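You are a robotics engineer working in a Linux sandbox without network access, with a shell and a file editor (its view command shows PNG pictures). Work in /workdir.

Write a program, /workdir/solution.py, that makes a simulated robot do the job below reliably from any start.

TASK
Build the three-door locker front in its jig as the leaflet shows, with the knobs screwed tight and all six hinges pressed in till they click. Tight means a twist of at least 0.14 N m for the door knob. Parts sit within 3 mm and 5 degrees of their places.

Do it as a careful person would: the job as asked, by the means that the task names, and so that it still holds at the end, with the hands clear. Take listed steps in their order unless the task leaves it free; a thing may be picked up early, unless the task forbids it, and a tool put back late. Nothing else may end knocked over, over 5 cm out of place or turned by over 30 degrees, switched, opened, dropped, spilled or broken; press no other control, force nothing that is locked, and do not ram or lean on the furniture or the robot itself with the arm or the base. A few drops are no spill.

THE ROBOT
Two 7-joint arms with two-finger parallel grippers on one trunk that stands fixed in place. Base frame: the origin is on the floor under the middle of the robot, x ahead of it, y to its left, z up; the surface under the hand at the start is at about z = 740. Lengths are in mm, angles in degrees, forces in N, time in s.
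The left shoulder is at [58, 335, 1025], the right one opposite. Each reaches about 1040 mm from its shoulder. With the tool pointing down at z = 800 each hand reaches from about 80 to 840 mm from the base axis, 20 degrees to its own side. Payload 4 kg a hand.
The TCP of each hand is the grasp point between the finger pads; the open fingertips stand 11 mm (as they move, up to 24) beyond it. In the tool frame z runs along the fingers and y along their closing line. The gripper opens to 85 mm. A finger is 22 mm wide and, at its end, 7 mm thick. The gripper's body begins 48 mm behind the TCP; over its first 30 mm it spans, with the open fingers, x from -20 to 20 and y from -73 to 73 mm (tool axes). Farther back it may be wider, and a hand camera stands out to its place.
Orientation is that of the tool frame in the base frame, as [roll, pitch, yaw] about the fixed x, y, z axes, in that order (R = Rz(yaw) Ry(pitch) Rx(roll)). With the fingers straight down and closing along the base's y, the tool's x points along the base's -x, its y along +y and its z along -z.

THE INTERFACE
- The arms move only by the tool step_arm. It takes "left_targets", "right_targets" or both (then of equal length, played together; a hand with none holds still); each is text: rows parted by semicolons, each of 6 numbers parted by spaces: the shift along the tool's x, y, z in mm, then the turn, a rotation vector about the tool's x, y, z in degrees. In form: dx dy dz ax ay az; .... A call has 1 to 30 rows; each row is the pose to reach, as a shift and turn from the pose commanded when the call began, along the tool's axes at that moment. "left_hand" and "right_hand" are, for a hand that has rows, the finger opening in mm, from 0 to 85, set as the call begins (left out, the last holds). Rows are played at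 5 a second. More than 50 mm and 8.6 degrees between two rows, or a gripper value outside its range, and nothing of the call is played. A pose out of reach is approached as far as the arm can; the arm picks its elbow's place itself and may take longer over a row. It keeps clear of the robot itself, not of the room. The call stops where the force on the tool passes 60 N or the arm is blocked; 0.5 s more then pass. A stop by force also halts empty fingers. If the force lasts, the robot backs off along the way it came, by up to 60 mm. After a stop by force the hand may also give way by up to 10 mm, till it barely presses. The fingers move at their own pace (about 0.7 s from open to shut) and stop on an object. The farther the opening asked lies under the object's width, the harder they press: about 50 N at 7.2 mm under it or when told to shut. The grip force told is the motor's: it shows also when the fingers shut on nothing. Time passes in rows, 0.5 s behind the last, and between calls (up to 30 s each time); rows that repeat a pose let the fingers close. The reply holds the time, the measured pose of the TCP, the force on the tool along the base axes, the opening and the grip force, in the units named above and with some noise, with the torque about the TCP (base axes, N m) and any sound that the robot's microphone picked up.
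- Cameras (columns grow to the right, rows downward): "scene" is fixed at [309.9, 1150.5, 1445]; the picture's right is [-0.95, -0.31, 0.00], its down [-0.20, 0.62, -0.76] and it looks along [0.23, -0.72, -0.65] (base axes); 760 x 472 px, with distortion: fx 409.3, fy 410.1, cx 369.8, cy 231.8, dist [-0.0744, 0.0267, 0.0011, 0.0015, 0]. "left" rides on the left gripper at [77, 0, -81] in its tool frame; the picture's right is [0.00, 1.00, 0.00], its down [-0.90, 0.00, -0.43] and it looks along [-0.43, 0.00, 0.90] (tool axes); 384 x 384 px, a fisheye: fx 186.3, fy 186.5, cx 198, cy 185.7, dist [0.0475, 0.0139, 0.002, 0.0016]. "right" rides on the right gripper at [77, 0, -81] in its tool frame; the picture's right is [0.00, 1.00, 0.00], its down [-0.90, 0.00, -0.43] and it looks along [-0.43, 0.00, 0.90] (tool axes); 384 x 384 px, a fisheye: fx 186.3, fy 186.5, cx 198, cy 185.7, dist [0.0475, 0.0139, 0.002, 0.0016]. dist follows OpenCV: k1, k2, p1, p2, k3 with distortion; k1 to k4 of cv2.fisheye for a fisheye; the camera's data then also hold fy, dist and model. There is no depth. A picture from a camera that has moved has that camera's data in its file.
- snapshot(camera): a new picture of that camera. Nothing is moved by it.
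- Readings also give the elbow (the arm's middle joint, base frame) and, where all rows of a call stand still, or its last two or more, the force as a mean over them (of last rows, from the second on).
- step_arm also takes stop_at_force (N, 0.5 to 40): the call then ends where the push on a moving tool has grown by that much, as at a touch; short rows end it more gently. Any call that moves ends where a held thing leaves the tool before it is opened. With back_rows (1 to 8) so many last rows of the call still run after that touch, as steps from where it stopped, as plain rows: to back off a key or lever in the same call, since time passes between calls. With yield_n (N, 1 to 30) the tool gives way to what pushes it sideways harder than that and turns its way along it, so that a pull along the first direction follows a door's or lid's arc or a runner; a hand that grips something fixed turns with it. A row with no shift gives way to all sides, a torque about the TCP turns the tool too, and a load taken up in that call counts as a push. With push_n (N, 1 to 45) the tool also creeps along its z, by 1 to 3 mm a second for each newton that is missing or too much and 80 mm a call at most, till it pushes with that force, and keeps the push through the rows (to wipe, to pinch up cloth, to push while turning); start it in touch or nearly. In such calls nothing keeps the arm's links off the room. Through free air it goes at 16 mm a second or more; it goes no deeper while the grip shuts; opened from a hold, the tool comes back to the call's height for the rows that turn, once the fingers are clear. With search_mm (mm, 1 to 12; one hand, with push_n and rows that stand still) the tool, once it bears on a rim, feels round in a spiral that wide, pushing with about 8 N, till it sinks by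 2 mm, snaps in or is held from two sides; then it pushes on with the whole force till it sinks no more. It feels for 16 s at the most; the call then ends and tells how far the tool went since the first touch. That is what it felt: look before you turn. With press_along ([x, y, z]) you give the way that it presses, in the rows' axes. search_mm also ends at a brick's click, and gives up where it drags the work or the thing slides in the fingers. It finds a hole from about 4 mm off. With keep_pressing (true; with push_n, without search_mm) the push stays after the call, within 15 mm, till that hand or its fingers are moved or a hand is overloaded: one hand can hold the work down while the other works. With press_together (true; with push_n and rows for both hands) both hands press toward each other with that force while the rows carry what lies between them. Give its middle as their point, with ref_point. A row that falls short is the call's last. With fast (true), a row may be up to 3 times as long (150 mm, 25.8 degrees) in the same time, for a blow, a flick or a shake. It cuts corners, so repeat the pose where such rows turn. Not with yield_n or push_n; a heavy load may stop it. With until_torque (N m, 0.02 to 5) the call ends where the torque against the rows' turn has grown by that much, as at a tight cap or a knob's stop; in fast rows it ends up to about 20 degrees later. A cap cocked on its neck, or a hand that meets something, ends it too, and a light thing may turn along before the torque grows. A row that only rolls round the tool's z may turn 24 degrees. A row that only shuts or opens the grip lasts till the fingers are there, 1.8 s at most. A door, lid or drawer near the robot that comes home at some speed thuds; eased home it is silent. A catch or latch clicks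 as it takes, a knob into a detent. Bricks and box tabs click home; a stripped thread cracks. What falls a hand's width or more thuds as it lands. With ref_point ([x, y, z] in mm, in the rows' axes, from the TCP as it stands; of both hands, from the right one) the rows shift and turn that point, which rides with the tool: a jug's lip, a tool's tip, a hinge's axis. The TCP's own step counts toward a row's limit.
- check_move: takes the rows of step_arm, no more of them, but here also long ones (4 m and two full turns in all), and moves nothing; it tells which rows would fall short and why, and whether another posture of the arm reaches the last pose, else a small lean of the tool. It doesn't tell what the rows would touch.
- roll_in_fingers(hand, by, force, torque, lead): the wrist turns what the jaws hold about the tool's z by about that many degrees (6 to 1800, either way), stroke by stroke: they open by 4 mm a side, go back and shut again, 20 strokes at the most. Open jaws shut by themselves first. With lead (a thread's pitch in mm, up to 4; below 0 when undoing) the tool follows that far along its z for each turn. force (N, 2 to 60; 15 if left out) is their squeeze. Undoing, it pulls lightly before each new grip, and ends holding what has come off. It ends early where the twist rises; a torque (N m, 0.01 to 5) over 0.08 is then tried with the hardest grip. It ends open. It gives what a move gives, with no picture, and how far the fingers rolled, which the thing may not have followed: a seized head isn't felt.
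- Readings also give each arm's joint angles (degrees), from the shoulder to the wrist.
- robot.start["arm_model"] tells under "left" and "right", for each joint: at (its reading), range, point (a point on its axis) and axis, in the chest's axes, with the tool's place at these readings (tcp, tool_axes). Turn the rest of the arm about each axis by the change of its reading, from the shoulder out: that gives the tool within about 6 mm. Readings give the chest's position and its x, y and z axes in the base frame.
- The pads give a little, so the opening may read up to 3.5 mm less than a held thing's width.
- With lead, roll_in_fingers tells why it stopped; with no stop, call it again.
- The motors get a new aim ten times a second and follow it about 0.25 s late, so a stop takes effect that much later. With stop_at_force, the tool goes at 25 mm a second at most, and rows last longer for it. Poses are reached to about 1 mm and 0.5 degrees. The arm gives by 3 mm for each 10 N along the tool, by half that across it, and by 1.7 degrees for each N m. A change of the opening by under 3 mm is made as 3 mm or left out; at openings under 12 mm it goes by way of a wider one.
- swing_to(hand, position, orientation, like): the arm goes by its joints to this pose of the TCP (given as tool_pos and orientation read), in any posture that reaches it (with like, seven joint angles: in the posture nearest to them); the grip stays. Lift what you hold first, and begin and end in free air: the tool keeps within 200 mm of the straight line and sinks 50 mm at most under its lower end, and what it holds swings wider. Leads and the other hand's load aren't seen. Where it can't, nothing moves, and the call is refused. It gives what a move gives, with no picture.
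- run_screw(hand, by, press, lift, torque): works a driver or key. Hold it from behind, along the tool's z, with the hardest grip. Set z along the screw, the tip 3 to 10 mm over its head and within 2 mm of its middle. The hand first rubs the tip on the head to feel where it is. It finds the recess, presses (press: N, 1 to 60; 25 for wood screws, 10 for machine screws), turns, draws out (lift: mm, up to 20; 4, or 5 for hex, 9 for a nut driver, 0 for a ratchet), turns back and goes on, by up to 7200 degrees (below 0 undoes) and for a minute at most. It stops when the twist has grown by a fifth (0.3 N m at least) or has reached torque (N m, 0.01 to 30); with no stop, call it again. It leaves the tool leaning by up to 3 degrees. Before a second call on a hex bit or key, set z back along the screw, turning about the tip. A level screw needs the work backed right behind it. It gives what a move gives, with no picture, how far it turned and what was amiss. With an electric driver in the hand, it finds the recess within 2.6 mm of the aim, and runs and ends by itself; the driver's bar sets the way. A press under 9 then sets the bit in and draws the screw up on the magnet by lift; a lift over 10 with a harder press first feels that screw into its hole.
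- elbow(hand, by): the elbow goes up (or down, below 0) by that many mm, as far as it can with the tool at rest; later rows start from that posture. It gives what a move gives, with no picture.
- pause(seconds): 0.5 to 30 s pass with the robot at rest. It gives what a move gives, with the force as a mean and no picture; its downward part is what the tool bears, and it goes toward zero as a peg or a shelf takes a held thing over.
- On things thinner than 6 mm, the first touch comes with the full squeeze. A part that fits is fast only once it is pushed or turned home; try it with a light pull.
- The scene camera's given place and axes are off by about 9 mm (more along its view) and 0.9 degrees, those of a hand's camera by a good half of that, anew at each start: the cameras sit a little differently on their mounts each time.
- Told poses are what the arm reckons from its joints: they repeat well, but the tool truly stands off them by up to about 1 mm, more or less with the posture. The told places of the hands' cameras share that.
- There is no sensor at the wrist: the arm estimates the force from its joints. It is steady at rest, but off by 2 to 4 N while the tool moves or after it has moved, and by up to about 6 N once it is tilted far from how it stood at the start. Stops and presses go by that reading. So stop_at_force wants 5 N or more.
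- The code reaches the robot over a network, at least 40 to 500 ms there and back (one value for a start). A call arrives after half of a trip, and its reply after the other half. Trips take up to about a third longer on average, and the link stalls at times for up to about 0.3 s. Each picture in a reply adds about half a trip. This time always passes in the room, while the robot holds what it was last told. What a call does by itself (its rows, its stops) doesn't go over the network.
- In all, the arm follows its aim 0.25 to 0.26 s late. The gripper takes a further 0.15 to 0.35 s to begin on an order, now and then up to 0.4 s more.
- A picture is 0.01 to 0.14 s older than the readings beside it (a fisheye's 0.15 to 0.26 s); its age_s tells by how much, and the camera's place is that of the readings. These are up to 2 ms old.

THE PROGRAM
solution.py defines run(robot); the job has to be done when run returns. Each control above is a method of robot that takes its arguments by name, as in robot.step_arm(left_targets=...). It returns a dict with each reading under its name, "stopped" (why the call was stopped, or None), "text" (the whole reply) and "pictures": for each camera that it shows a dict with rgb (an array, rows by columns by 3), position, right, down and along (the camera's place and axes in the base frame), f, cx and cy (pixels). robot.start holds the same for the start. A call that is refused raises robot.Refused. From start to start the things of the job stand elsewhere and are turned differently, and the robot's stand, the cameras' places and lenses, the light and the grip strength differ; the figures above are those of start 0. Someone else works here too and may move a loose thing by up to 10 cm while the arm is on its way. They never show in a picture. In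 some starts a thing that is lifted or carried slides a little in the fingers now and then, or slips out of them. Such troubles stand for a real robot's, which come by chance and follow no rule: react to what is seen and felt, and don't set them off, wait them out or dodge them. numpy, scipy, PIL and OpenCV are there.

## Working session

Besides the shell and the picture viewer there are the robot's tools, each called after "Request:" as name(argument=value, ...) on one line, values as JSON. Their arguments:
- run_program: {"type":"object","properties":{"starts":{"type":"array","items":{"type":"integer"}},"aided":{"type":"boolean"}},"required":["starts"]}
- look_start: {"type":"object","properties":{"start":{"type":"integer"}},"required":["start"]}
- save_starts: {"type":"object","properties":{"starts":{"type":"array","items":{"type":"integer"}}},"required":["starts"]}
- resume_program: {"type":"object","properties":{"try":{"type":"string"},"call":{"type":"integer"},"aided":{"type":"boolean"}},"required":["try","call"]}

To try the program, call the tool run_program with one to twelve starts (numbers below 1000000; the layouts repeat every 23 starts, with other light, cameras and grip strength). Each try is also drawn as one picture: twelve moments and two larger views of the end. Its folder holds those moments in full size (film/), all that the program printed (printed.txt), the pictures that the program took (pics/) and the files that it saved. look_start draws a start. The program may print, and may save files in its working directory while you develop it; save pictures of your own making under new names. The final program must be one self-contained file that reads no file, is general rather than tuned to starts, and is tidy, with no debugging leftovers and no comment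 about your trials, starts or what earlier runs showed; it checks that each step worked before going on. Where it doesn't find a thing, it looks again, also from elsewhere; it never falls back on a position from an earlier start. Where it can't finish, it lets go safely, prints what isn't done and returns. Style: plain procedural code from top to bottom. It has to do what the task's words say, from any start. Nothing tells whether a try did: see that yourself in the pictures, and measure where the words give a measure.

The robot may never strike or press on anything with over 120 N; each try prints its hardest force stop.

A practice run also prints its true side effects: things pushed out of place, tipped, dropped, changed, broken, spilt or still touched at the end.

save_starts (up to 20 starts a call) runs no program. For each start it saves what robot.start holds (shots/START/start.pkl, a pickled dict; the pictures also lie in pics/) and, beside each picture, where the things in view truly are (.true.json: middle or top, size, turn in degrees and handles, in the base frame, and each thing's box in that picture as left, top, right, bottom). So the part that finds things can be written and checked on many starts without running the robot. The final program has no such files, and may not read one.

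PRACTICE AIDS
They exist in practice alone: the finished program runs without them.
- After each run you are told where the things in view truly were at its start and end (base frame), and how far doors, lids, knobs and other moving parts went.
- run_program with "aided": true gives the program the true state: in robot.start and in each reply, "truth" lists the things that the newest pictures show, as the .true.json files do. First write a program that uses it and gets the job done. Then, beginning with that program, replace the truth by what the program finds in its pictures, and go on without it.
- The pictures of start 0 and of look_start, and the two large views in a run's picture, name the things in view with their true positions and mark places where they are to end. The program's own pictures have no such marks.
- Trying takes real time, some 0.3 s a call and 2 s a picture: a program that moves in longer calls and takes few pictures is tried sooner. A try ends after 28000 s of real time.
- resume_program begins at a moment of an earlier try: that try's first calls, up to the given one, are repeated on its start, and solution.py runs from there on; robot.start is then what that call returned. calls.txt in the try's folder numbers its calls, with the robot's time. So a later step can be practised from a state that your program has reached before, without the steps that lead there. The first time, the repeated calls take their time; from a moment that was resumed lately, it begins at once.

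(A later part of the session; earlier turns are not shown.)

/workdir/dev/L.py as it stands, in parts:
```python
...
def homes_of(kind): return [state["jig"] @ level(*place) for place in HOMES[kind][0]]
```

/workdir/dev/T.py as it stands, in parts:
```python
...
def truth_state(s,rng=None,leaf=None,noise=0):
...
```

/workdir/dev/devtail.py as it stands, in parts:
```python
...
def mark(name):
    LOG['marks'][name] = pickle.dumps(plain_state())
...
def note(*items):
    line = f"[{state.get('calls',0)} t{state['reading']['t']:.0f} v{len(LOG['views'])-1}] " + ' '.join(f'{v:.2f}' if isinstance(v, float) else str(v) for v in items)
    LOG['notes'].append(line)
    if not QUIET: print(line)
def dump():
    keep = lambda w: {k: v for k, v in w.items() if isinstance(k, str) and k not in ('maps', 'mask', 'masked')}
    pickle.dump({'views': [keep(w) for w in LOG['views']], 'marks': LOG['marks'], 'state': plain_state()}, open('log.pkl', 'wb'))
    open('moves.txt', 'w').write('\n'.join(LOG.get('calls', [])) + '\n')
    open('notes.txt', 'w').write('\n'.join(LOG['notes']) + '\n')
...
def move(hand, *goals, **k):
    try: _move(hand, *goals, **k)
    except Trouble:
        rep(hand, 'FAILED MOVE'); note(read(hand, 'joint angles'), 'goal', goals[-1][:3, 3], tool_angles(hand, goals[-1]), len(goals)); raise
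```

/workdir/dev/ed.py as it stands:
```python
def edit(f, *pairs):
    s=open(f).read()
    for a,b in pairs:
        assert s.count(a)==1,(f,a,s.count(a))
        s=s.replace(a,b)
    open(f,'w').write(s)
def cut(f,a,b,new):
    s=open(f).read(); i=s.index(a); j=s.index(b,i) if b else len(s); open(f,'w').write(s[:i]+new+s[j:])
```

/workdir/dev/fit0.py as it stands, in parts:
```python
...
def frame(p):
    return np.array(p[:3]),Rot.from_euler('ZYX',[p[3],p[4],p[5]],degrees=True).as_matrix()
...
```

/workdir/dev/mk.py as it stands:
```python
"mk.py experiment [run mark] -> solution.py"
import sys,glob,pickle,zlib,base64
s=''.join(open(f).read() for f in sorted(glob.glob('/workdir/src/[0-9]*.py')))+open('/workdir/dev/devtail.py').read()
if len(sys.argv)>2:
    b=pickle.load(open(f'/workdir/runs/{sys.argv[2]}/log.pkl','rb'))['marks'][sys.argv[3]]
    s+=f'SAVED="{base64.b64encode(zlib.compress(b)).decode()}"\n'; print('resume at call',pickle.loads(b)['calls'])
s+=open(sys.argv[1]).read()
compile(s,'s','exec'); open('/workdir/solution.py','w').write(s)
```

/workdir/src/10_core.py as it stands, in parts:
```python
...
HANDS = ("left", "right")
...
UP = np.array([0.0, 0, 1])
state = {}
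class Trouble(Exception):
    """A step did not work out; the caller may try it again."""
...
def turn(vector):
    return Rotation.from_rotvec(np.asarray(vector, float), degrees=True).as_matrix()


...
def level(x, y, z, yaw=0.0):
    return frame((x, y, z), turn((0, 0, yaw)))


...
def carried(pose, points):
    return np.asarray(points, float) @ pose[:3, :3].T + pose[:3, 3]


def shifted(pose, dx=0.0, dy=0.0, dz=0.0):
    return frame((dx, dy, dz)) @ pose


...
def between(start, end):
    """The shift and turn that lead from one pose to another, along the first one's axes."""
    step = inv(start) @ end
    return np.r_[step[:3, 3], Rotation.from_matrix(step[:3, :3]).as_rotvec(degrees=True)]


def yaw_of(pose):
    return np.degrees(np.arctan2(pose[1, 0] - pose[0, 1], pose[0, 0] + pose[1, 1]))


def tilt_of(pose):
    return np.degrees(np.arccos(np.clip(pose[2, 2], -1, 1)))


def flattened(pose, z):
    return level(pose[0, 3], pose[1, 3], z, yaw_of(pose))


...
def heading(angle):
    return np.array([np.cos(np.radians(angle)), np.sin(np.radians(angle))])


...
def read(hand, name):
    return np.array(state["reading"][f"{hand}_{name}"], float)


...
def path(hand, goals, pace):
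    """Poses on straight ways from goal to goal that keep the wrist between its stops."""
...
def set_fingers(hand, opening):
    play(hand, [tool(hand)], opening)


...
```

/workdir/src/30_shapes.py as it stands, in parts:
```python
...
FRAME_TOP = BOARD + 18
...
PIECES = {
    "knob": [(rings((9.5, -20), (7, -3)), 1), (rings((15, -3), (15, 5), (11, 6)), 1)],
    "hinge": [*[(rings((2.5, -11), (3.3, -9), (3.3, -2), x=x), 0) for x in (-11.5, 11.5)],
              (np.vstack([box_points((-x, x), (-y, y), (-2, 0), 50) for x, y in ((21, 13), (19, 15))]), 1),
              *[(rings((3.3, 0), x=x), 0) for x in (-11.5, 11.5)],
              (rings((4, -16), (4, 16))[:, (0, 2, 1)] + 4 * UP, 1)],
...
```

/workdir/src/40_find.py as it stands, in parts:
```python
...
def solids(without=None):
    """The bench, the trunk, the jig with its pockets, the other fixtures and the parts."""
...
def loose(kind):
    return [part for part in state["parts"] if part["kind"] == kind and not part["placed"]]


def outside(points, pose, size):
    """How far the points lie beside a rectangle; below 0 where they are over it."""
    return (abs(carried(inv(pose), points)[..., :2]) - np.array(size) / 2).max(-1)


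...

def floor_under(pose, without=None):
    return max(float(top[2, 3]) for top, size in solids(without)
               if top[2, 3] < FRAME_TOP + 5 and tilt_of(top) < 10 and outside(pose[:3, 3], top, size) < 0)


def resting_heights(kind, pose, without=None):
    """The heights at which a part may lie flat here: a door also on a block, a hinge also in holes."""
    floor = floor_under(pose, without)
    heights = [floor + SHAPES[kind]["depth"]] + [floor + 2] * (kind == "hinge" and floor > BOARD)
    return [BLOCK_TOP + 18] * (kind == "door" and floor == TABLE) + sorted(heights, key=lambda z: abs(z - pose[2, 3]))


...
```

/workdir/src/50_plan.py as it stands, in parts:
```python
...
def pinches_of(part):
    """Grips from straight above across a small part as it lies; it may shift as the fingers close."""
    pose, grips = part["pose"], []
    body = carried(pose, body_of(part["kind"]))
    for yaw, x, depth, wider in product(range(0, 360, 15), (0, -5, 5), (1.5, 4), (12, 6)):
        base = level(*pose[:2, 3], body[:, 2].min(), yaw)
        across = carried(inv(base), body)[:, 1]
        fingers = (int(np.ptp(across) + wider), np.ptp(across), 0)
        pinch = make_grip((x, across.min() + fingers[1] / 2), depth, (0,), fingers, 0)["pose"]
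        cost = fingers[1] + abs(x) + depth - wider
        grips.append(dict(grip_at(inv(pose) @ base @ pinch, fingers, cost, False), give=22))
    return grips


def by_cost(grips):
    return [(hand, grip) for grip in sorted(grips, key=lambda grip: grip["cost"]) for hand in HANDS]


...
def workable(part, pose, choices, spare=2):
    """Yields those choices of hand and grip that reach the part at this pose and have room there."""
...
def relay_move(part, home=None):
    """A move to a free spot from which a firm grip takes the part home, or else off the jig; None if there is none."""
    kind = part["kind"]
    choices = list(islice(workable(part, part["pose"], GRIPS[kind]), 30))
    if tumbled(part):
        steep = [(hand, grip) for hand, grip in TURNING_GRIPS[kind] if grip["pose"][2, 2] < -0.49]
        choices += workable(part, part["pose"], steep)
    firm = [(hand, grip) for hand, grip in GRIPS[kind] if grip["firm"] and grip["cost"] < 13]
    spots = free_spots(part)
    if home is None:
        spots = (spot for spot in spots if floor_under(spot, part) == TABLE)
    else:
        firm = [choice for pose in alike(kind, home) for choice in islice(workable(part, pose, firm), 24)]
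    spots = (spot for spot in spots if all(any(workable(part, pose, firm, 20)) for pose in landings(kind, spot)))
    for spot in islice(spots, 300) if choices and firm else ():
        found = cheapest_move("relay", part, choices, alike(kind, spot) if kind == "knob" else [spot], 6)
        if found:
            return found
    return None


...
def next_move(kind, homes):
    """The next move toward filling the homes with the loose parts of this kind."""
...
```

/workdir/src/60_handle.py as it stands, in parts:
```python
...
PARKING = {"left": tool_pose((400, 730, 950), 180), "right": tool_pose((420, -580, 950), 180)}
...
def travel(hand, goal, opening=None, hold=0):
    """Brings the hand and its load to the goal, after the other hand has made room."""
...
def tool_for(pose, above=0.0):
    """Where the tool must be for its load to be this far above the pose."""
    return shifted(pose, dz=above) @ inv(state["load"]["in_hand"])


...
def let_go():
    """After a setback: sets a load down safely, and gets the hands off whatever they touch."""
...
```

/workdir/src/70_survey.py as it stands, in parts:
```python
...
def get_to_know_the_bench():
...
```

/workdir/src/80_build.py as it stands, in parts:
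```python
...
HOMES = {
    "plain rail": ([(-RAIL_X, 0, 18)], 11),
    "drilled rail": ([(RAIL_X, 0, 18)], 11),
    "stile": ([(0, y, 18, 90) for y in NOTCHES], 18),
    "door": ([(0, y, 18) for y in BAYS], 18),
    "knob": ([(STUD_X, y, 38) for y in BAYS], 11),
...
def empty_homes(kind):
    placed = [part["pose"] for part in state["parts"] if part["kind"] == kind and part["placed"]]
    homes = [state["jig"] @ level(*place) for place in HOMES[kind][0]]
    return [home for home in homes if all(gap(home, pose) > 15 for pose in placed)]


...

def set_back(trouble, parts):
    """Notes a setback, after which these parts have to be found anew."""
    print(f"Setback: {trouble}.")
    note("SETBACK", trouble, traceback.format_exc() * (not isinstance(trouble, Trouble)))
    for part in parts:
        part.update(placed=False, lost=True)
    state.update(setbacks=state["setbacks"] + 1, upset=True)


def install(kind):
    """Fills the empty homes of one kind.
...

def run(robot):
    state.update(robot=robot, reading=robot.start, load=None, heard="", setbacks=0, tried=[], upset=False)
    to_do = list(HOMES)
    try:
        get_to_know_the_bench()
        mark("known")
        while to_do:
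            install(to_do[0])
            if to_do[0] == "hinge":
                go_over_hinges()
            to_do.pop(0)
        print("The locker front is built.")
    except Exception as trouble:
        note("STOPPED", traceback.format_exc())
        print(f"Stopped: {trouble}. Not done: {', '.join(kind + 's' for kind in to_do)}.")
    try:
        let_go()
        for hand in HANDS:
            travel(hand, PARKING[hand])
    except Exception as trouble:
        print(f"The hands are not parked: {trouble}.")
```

```bash
cd /workdir; cat src/45_tumbled.py; sed -n '/^def edges_toward/,$p' src/20_camera.py; grep -n "SETBACK" -B3 -A12 runs/030_start478/notes.txt runs/030_start476/notes.txt | cut -c14-190
```

```text
# --------------------------------------------------------------------- small parts in any pose

def body_of(kind):
    return np.vstack([points for points, _ in PIECES[kind]])


def lowest(kind, pose):
    return carried(pose, body_of(kind))[:, 2].min()


def set_on(kind, pose, floor):
    return shifted(pose, dz=floor - lowest(kind, pose))


def likeness(views, kind, pose):
    """How well a small part at this pose matches the black in the views, from 0 to 1."""
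    common, total = 0.0, 1.0
    for view in views:
        camera = camera_of(view)
        centre = pixels(view, pose[:3, 3], camera).round()
        drawn = np.zeros((303, 303), np.uint8)
        for points, black in PIECES[kind][::1 if carried(inv(pose), camera[:3, 3])[2] > 0 else -1]:
            corners = (pixels(view, carried(pose, points), camera) - centre) * 3 + 151.5
            cv2.fillConvexPoly(drawn, cv2.convexHull(corners.astype(np.int32)), 255 * black)
        drawn = cv2.resize(drawn, (101, 101), interpolation=cv2.INTER_AREA)
        seen, clear = (cv2.getRectSubPix(image, drawn.shape, centre)
                       for image in (colour_maps(view)["black"], clear_pixels(view)))
        near = (cv2.dilate(drawn, np.ones((11, 11))) > 0) & (clear > 0)
        drawn, seen = cv2.GaussianBlur(drawn, (0, 0), 0.7)[near] / 255, seen[near]
        common, total = common + np.minimum(drawn, seen).sum(), total + np.maximum(drawn, seen).sum()
    return common / total


def match(views, kind, pose, sizes, axes=range(6)):
    """Shifts and turns a small part along the base's axes, in ever smaller steps, to fit the views."""
    best = likeness(views, kind, pose)
    for size in sizes:
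        before = -1
        while best > before + 0.002:
            before = best
            for axis, sign in product(axes, (1, -1)):
                step = np.eye(6)[axis] * sign * size
                trial = frame(pose[:3, 3] + step[:3], turn(4 * step[3:]) @ pose[:3, :3])
                trial[2, 3] += max(TABLE - lowest(kind, trial), 0)
                pose, best = best_of([(pose, best), (trial, likeness(views, kind, trial))])
    return pose, best


def match_any_rest(views, kind, rough):
    """Fits a small part to views of several sides: at rest on a level face in any way, or else leaning."""
    place = match(views, kind, rough, (8, 4, 2), (0, 1, 2))[0]
    floor, results = floor_under(place), []
    for rest in RESTS[kind]:
        yaws = (0,) if kind == "knob" and rest[1] % 180 == 0 else range(0, 360, 30)
        poses = [set_on(kind, frame(place[:3, 3], turn((0, 0, yaw)) @ turn(rest)), floor) for yaw in yaws]
        if kind == "hinge" and not any(rest):
            poses += [shifted(pose, dz=-9) for pose in poses if floor > BOARD]
        tried = sorted((match(views, kind, pose, (4,), (0, 1)) for pose in poses), key=lambda result: -result[1])
        results += [match(views, kind, pose, (2, 1, 0.5), (0, 1, 5)) for pose, _ in tried[:3]]
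    results.sort(key=lambda result: -result[1])
    leaning, share = best_of(match(views, kind, pose, (2, 1, 0.5)) for pose, _ in results[:4])
    return best_of([results[0], (leaning, share - 0.06)])
def edges_toward(outline, eye):
    """Leaves out the straight edges whose side face the eye sees, as their place is ambiguous."""
    return outline[(outline[:, 7] == 2) | (((outline[:, :3] - eye) * outline[:, 3:6]).sum(1) > -3)]


def edge_slopes(view, shape, outline, pose, span, camera):
    """Slope of the picture across each edge point, for offsets of up to span mm.

    Returns the offsets, the slopes, the points' pixels and their pixel step for 1 mm outward.
    """
    points, normals = carried(pose, outline[:, :3]), outline[:, 3:6] @ pose[:3, :3].T
    at = pixels(view, points, camera)
    tangent = pixels(view, points + np.cross(pose[:3, 2], normals) * 0.5, camera) - at
    tangent /= np.linalg.norm(tangent, axis=1, keepdims=True)
    step = (pixels(view, points + normals * 0.5, camera) - at) * 2
    step -= tangent * (step * tangent).sum(1, keepdims=True)
    offsets = np.arange(-span - 1.6, span + 1.61, 0.2)
    where = at[:, None] + step[:, None] * offsets[None, :, None]
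    if shape["mix"] not in view:
        view[shape["mix"]] = spline_filter((view["rgb"] / 255) ** 1.6 @ shape["mix"] / exposure(view), mode="nearest")
    profiles = map_coordinates(view[shape["mix"]], [where[..., 1], where[..., 0]], mode="nearest", prefilter=False)
    slopes = -gaussian_filter1d(profiles, 2.0, order=1, axis=1) * outline[:, 6:7] / 0.2
    slopes /= np.maximum(np.linalg.norm(step, axis=1, keepdims=True), 0.3)
    slopes[sample(clear_pixels(view), where)[:, 8:-8].min(1) < 0.99] = np.nan
    return offsets[7:-7], slopes[:, 7:-7], at, step


def edge_points(view, shape, pose, span, camera):
    """The outline's rows that are in sight, those that are found, their pixels and normals."""
    eye = carried(inv(pose), camera[:3, 3])
    outline = edges_toward(shape["outline"], eye)
    outline = outline[np.hypot(*(outline[:, :2] - eye[:2]).T) < 1.9 * eye[2]]
    if not len(outline):
        return outline, outline, np.zeros((0, 2)), np.zeros((0, 2))
    offsets, slopes, at, step = edge_slopes(view, shape, outline, pose, span, camera)
    in_sight = ~np.isnan(slopes[:, 0])
    slopes = np.nan_to_num(slopes)
    peak = 1 + np.argmax(slopes[:, 1:-1] * np.exp(-0.5 * (offsets[1:-1] / span) ** 2), 1)
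    rows = np.arange(len(outline))
    for _ in range(3):
        rising = np.sign(slopes[rows, peak + 1] - slopes[rows, peak - 1]).astype(int)
        peak = np.clip(peak + rising * (slopes[rows, peak + rising] > slopes[rows, peak]), 1, len(offsets) - 2)
    a, b, c = slopes[rows, peak - 1], slopes[rows, peak], slopes[rows, peak + 1]
    found = in_sight & (b > shape["faint"]) & (b >= a) & (b >= c)
    offset = offsets[peak] + 0.1 * (a - c) / np.minimum(a - 2 * b + c, -1e-9)
    normal = step / np.linalg.norm(step, axis=1, keepdims=True)
    return outline[in_sight], outline[found], (at + step * offset[:, None])[found], normal[found]


def fit(views, shape, pose, spread, spans=(7, 3.5, 2, 1.5), pivot=np.eye(4), mount=False):
    """Fits a shape's outline to the views.

    spread holds how far the pose may be off along and about the axes of the pivot, a frame on the
    part (0 where it is certain). Returns the pose and the share of the outline in sight that
    agrees with it; its worst group counts most. With mount, the camera is calibrated on the way.
    """
    hand = views[0]["hand"]
    spread = np.r_[spread, 0.3, (10, 10, 10, 1.5, 1.5, 1.5) if mount else np.zeros(6)]
    free = spread > 0
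    values = np.zeros(13)

    def unpack(trial):
        full = np.zeros(13)
        full[free] = trial
        cameras = [camera_of(view, state["mount"][hand] + full[7:] if mount else None) for view in views]
        return nudged(pose @ pivot, full) @ inv(pivot), full[6], cameras

    def errors(trial):
        placed, swell, cameras = unpack(trial)
        return np.concatenate([
            ((pixels(view, carried(placed, rows[:, :3]), camera) - at) * normal).sum(1) + swell * rows[:, 6]
            for view, camera, (_, rows, at, normal) in zip(views, cameras, seen)])

    def residuals(trial):
        error = errors(trial) / max(0.5, span / 4)
        return np.r_[np.sign(error) * np.sqrt(np.log1p(error ** 2)), trial / spread[free]]

    for span in spans:
        placed, _, cameras = unpack(values[free])
        seen = [edge_points(view, shape, placed, span, camera) for view, camera in zip(views, cameras)]
        if sum(len(found[1]) for found in seen) < 8:
            return pose, 0.0
        values[free] = least_squares(residuals, values[free], x_scale=spread[free], max_nfev=15, ftol=1e-4).x
    in_sight, found = (np.concatenate([rows[k][:, 7] for rows in seen]) for k in (0, 1))
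    agreeing = found[abs(errors(values[free])) < 0.8]
    shares = [((agreeing == group).sum() + 0.5) / ((in_sight == group).sum() + 1)
              for group in set(shape["outline"][:, 7])]
    if mount:
        state["mount"][hand] = state["mount"][hand] + values[7:]
    return unpack(values[free])[0], float(np.mean(shares) + min(shares)) / 2
t478/notes.txt-159-[377 t1293 v86] inspect hinge [0.49 0.28 0.   0.   0.   0.79] 0.95
t478/notes.txt-160-[380 t1300 v86] take hinge [ 0.59 -0.67  0.09  0.1   0.1  -0.23] 31.9
t478/notes.txt-161-[384 t1306 v87] load hinge [-0.53  0.17 -0.18 -0.01 -0.16 -0.7 ] 0.43
t478/notes.txt:162:[384 t1306 v87] SETBACK a hinge does not sit in the fingers as it should 
t478/notes.txt-163-[386 t1315 v87] laid [ 0.81  0.21  0.2  -0.3   0.1   0.3 ]
t478/notes.txt-164-[398 t1328 v91] examined hinge [ 414.66 -347.04] [ 412.66 -346.54  751.  ] 0.00 0.90
t478/notes.txt-165-[398 t1328 v91] step hinge fit left 0 [ 398.96 -156.05] [624.24 212.09] 0.00
t478/notes.txt-166-[401 t1342 v92] mark [-11.57   1.57] 0.93
t478/notes.txt-167-[401 t1342 v92] mark [11.87  0.53] 0.98
t478/notes.txt-168-[403 t1346 v93] inspect hinge [-0.16  0.3   0.    0.    0.   -0.08] 0.86
t478/notes.txt-169-[406 t1353 v93] take hinge [-0.31  0.15  0.09 -0.3   0.1  -0.03] 31.9
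t478/notes.txt-170-[410 t1361 v94] load hinge [-0.17 -0.02  0.22  0.17 -0.38 -0.  ] 0.88
t478/notes.txt-171-[412 t1364 v94] down [ 0.14 -0.44  4.82 -0.03 -0.08 -0.07]
t478/notes.txt-172-[413 t1367 v94] search [-0.15 -0.3  -0.68 -0.13 -0.38 -0.07]
t478/notes.txt-173-[413 t1367 v94] askew -2.63 -2.70
t478/notes.txt-174-[418 t1373 v95] verify hinge [ 0.39 -0.71 -2.02  0.87  1.56  2.82] 0.91

t476/notes.txt-170-[411 t1507 v99] mark [11.28  0.85] 0.98
t476/notes.txt-171-[413 t1512 v100] inspect hinge [-0.53  0.19  0.    0.    0.   -0.24] 0.91
t476/notes.txt-172-[416 t1518 v100] take hinge [ 0.06 -0.55 -0.01  0.    0.1  -0.03] 32.0
t476/notes.txt:173:[417 t1520 v100] SETBACK a hinge did not come up with the fingers 
t476/notes.txt-174-[428 t1542 v104] examined hinge [ 447.18 -205.5 ] [ 448.18 -206.    756.  ] 0.00 0.83
t476/notes.txt-175-[428 t1542 v104] step hinge fit left 0 [ 448.18 -206.  ] [674.67 257.53] 0.00
t476/notes.txt-176-[431 t1555 v105] mark [-12.71   1.  ] 0.93
t476/notes.txt-177-[431 t1555 v105] mark [11.03  0.64] 0.98
t476/notes.txt-178-[433 t1559 v106] inspect hinge [-0.46 -0.07  0.    0.    0.    0.1 ] 0.86
t476/notes.txt-179-[436 t1566 v106] take hinge [ 0.06 -0.03  0.49  0.1  -0.1  -0.4 ] 32.0
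t476/notes.txt-180-[440 t1575 v107] load hinge [ 0.27 -0.14  0.35  0.15  1.37 -0.6 ] 0.88
t476/notes.txt-181-[442 t1580 v107] down [-0.18 -0.59 -0.64  0.16  0.17  0.26]
t476/notes.txt-182-[442 t1580 v107] askew -0.88 -0.62
t476/notes.txt-183-[446 t1584 v108] verify hinge [-0.41 -0.56 -2.05  0.76  0.86  0.57] 0.97
t476/notes.txt-184-[449 t1593 v108] pressed -1.10 -2.50 [-15.6   4.9  45.5] heard: snap
t476/notes.txt-185-[451 t1596 v108] stays heard: snap

t476/notes.txt-201-[480 t1655 v114] take hinge [-0.3  -0.47 -0.31 -0.    0.3   0.14] 32.0
t476/notes.txt-202-[482 t1660 v114] FAILED MOVE [398.2, -161.0, 847.9] [-179.8, -0.3, -1.0] F [0.6, 2.2, -0.4] M [-0.37, -0.11, -0.02] w 22.80 ['stopped in row 5 (left hand): th
t476/notes.txt-203-[482 t1660 v114] [ 59.9  48.9   9.   68.7  -7.3  63.  -49.6] goal [674.26 359.22 817.9 ] [175.94   0.3    0.  ] 3
t476/notes.txt:204:[482 t1660 v114] SETBACK the left hand did not get where it was sent (stopped in row 5 (left hand): the held thing left the tool; the commanded pose is now th
t476/notes.txt-205-[493 t1681 v118] examined hinge [ 375.18 -205.5 ] [ 374.18 -206.5   756.  ] 0.00 0.81
t476/notes.txt-206-[493 t1681 v118] step hinge fit left 0 [ 374.18 -206.5 ] [674.63 357.53] 0.00
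t476/notes.txt-207-[496 t1692 v119] mark [-11.54   2.65] 0.93
t476/notes.txt-208-[496 t1692 v119] mark [11.24  0.9 ] 0.98
t476/notes.txt-209-[498 t1697 v120] inspect hinge [-0.16 -0.11  0.    0.    0.    0.62] 0.95
t476/notes.txt-210-[501 t1704 v120] take hinge [ 0.56 -0.08  0.49 -0.    0.   -0.18] 32.0
t476/notes.txt-211-[505 t1714 v121] load hinge [ 0.4  -0.19  0.01  0.06 -0.04  0.22] 0.88
t476/notes.txt-212-[507 t1718 v121] down [ 0.04 -0.16  4.51  0.06 -0.04 -0.  ]
t476/notes.txt-213-[508 t1727 v121] search [ 1.05  1.09 -0.8  -0.94  1.46  0.31]
t476/notes.txt-214-[508 t1727 v121] askew -4.39 -4.08
t476/notes.txt-215-[513 t1734 v122] verify hinge [ 0.53  1.27 -2.8  -0.94 -0.19  4.48] 0.86
t476/notes.txt-216-[516 t1743 v122] pressed -1.20 -2.60 [-16.9   1.5  44.9] heard: snap
```

```bash
cd /workdir; python3 - <<'E'
L=[l.split() for l in open('runs/029_start472/calls.txt')]
o=''
for a,b in zip(L[472:],L[473:]):
    o+=(f'S ' if b[3]=='snapshot' else f"{float(b[1])-float(a[1]):.1f}{b[3][0] if b[3][0]!='s' else ''} ")
print(o)
E
cat runs/029_start472/printed.txt | head -30
```

```text
5.5 5.5 2.8 2.8 1.3 1.3 1.7 1.7 4.6 1.1 3.9 S 2.6 S 2.0 S 2.1 S 4.0 S 2.9 S 2.6 S 1.9 S 1.8 S 4.3 S 2.5 S 2.6 S 1.8 S 2.2 S 4.4 S 2.8 S 2.5 S 2.0 S 2.0 S 4.1 S 2.9 S 2.5 S 1.8 S 1.8 S 7.5 S 2.5 S 1.8 S 2.2 S 6.1 1.7 2.4 S 2.5 S 1.8 S 2.0 S 4.2 S 2.9 S 2.5 S 1.9 S 1.8 S 4.3 S 2.5 S 2.5 S 1.8 S 2.2 S 4.1 S 2.9 S 2.5 S 1.9 S 1.8 S 4.1 S 2.8 S 2.5 S 1.9 S 1.8 S 4.4 S 1.1 4.1 
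Setback: a hinge slipped out of the fingers.
Setback: no hinge is within reach of a grip.
Setback: no hinge is within reach of a grip.
Setback: no hinge is within reach of a grip.
Setback: no hinge is within reach of a grip.
Setback: no hinge is within reach of a grip.
Setback: no hinge is within reach of a grip.
Setback: no hinge is within reach of a grip.
Setback: no hinge is within reach of a grip.
Setback: no hinge is within reach of a grip.
Setback: no hinge is within reach of a grip.
Setback: no hinge is within reach of a grip.
Stopped: 1 of the 6 hinges could not be fitted. Not done: hinges.
```

```bash
cd /workdir; cat > /tmp/a.py <<'E'
exec(open('/workdir/dev/T.py').read())
def built(s,left=1):
    truth_state(s)
    for k in HOMES:
        for p,h in list(zip(loose(k),homes_of(k)))[left*(k=='hinge'):]: p.update(pose=h,placed=True)
    return loose('hinge')[0],empty_homes('hinge')[0]
if __name__=='__main__':
    p,h=built(12); print(h[:3,3],floor_under(h,p),resting_heights('hinge',h,p))
    p['pose']=flattened(h,resting_heights('hinge',h,p)[0])
    try: print(next_move('hinge',[h])['how'])
    except Trouble as t: print(t)
E
python3 /tmp/a.py; sed -n '/^def built/,/^    return/p' /tmp/a.py >> dev/T.py
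cd src; python3 - <<'E'
import sys; sys.path.insert(0,'../dev')
from ed import *
edit('40_find.py',('''def floor_under(pose, without=None):
    return max(float(top[2, 3]) for top, size in solids(without)
               if top[2, 3] < FRAME_TOP + 5 and tilt_of(top) < 10 and outside(pose[:3, 3], top, size) < 0)
''','''def floor_under(pose, without=None):
    """The height of the level face under this place; a narrow gap, as beside a door, is bridged."""
    return max(float(top[2, 3]) for top, size in solids(without)
               if top[2, 3] < FRAME_TOP + 5 and tilt_of(top) < 10 and outside(pose[:3, 3], top, size) < 3)
'''))
E
cd ..; python3 /tmp/a.py
cat > /tmp/b.py <<'E'
exec(open('/workdir/dev/T.py').read())
rng=np.random.default_rng(1); bad=0
for k in range(60):
    p,h=built(int(rng.choice([12,17,5,6]))); a=rng.uniform(0,360); tilt=rng.choice([3,6,7.5,10,15,25])
    pose=frame(h[:3,3]+np.r_[rng.normal(size=2)*3,0],turn((*heading(a)*tilt,0))@turn((0,0,rng.normal()*12)))
    leaves=carried(pose,PIECES['hinge'][2][0])[:,2].min(); pose=shifted(pose,dz=767-leaves+rng.uniform(-2.5,2)); p['pose']=pose; t0=time.time()
    try: m=next_move('hinge',[h]); r=m['how'],round(m['grip']['cost'])
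    except Trouble as t: r='FAIL'; bad+=1
    if r=='FAIL' or time.time()-t0>5: print(tilt,round(a),between(h,pose),r,round(time.time()-t0,1))
print(bad)
E
python3 /tmp/b.py
```

```text
[624.5 -84.  771.5] 749.0 [760.0]
no hinge is within reach of a grip
[624.5 -84.  771.5] 767.0 [769.0, 778.0]
fit
3.0 168 [  2.58  -0.12  -3.93  -3.02   0.08 -21.35] FAIL 0.2
7.5 153 [-1.78 -0.47 -2.04 -6.84  3.09 -5.77] FAIL 0.1
10.0 211 [-1.9  -2.42 -0.38 -8.41 -5.42 -4.38] FAIL 6.5
3
```

```bash
cd /workdir/src; python3 - <<'E'
import sys; sys.path.insert(0,'../dev')
from ed import *
edit('50_plan.py',('''    for yaw, x, depth, wider in product(range(0, 360, 15), (0, -5, 5), (1.5, 4), (12, 6)):
        base = level(*pose[:2, 3], body[:, 2].min(), yaw)
''','''    foot = body[:, 2].min()
    depths = (1.5, 4, max(floor_under(pose, part) - foot + 1.5, 7))
    for yaw, x, depth, wider in product(range(0, 360, 15), (0, -5, 5), depths, (12, 6)):
        base = level(*pose[:2, 3], foot, yaw)
'''),
('''        choices += workable(part, part["pose"], steep)
''','''        choices += workable(part, part["pose"], steep)
    if kind in PIECES and not choices:
        choices = list(islice(workable(part, part["pose"], by_cost(pinches_of(part))), 30))
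'''))
E
cd ..; python3 /tmp/b.py; sed -i 's/rng(1)/rng(2)/; s/range(60)/range(100)/' /tmp/b.py; python3 /tmp/b.py
```

```text
0
0
```

```bash
cd /workdir; cat > dev/x_drop.py <<'E'
QUIET = True
DROPPED = set(); TRUTH = {}
NAMES = {'hinge': 'knock-in hinge', 'knob': 'door knob', 'door': 'locker door'}
_order2 = order
def order(control, **a):
    r = _order2(control, **a)
    if r.get('truth'): TRUTH['now'] = r['truth']
    return r
_examine = examine
def examine(kind, rough):
    pose, share = _examine(kind, rough)
    try:
        T = TRUTH.get('now', []); T = T['things'] if isinstance(T, dict) else T
        T = [t for t in T if t['name'] == NAMES.get(kind, kind)]
        t = min(T, key=lambda t: np.hypot(*(np.array(t['centre'][:2]) - pose[:2, 3])))
        note('   truth', t['centre'], t['yaw'], 'tilt', t.get('tilt'), t.get('foot_top_z'), 'mine yaw', yaw_of(pose))
    except Exception as e: note('   no truth', repr(e))
    return pose, share
_lower_into = lower_into
def lower_into(target):
    hand, kind = state['load']['hand'], state['load']['part']['kind']; key = (kind, round(target[1, 3] / 40))
    if key not in DROPPED and (kind != 'plain rail' or RNG.random() < 0.5) and (kind != 'drilled rail' or RNG.random() < 0.5):
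        DROPPED.add(key); rim = HOMES[kind][1]
        far = kind in PIECES and RNG.random() < 0.25
        off = RNG.normal(size=2) * (25 if far else RNG.choice([0.7, 2.5])); up = rim + (RNG.uniform(25, 45) if far else RNG.uniform(4, 20))
        travel(hand, tool_for(shifted(target, *off), max(up, rim + 16)))
        move(hand, tool_for(shifted(target, *off), up), pace=15, hold=1)
        set_fingers(hand, state['load']['grip']['opening'])
        note('DROP', kind, off, up, target[:3, 3])
        raise Trouble(f'a {kind} was let fall')
    return _lower_into(target)
def run(robot):
    global RNG
    RNG = np.random.default_rng(int(robot.start['left_tool_pos'][0] * 10))
    state.update(robot=robot, reading=robot.start, load=None, heard="", setbacks=0, tried=[], upset=False)
    HOMES['knob'] = (HOMES['knob'][0][RNG.integers(3):][:1], HOMES['knob'][1])
    try:
        get_to_know_the_bench(); mark('known')
        for kind in HOMES:
            try: install(kind)
            except Trouble as t:
                print('GAVE UP', t); note('GAVE UP', t); mark('gaveup' + kind)
                if kind not in PIECES: break
        let_go()
        for hand in HANDS: travel(hand, PARKING[hand])
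    except Exception: print(traceback.format_exc())
    finally: dump()
E
sed -i 's/^def set_back(trouble, parts):/&/' src/80_build.py; python3 - <<'E'
import re
s=open('/workdir/dev/x_drop.py').read()
s=s.replace("def run(robot):","""_print = print
def print(*a):
    if 'let fall' not in str(a[0]): _print(*a)
def run(robot):""")
open('/workdir/dev/x_drop.py','w').write(s)
E
python3 dev/mk.py dev/x_drop.py; grep -n "def dump" -A5 dev/devtail.py; ls -la runs/030_start477/; df -h /workdir | tail -1
```

```text
32:def dump():
33-    keep = lambda w: {k: v for k, v in w.items() if isinstance(k, str) and k not in ('maps', 'mask', 'masked')}
34-    pickle.dump({'views': [keep(w) for w in LOG['views']], 'marks': LOG['marks'], 'state': plain_state()}, open('log.pkl', 'wb'))
35-    open('moves.txt', 'w').write('\n'.join(LOG.get('calls', [])) + '\n')
36-    open('notes.txt', 'w').write('\n'.join(LOG['notes']) + '\n')
37-def rep(h, tag=''):
total 67072
drwxr-xr-x   4 agent agent     4096 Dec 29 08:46 .
drwxr-xr-x 107 agent agent     4096 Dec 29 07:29 ..
-rw-r--r--   1 agent agent    14023 Jan  1  1970 calls.txt
drwxr-xr-x   2 agent agent     4096 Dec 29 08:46 film
-rw-r--r--   1 agent agent  1640809 Jan  1  1970 film.png
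-rw-r--r--   1 agent agent 66790692 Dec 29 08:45 log.pkl
-rw-r--r--   1 agent agent    86624 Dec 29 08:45 moves.txt
-rw-r--r--   1 agent agent    18944 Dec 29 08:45 notes.txt
drwxr-xr-x   2 agent agent    12288 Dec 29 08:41 pics
-rw-r--r--   1 agent agent       64 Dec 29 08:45 printed.txt
-rw-r--r--   1 agent agent    86845 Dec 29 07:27 solution.py
/dev/vda        252G  2.9G   79G   4% /
```

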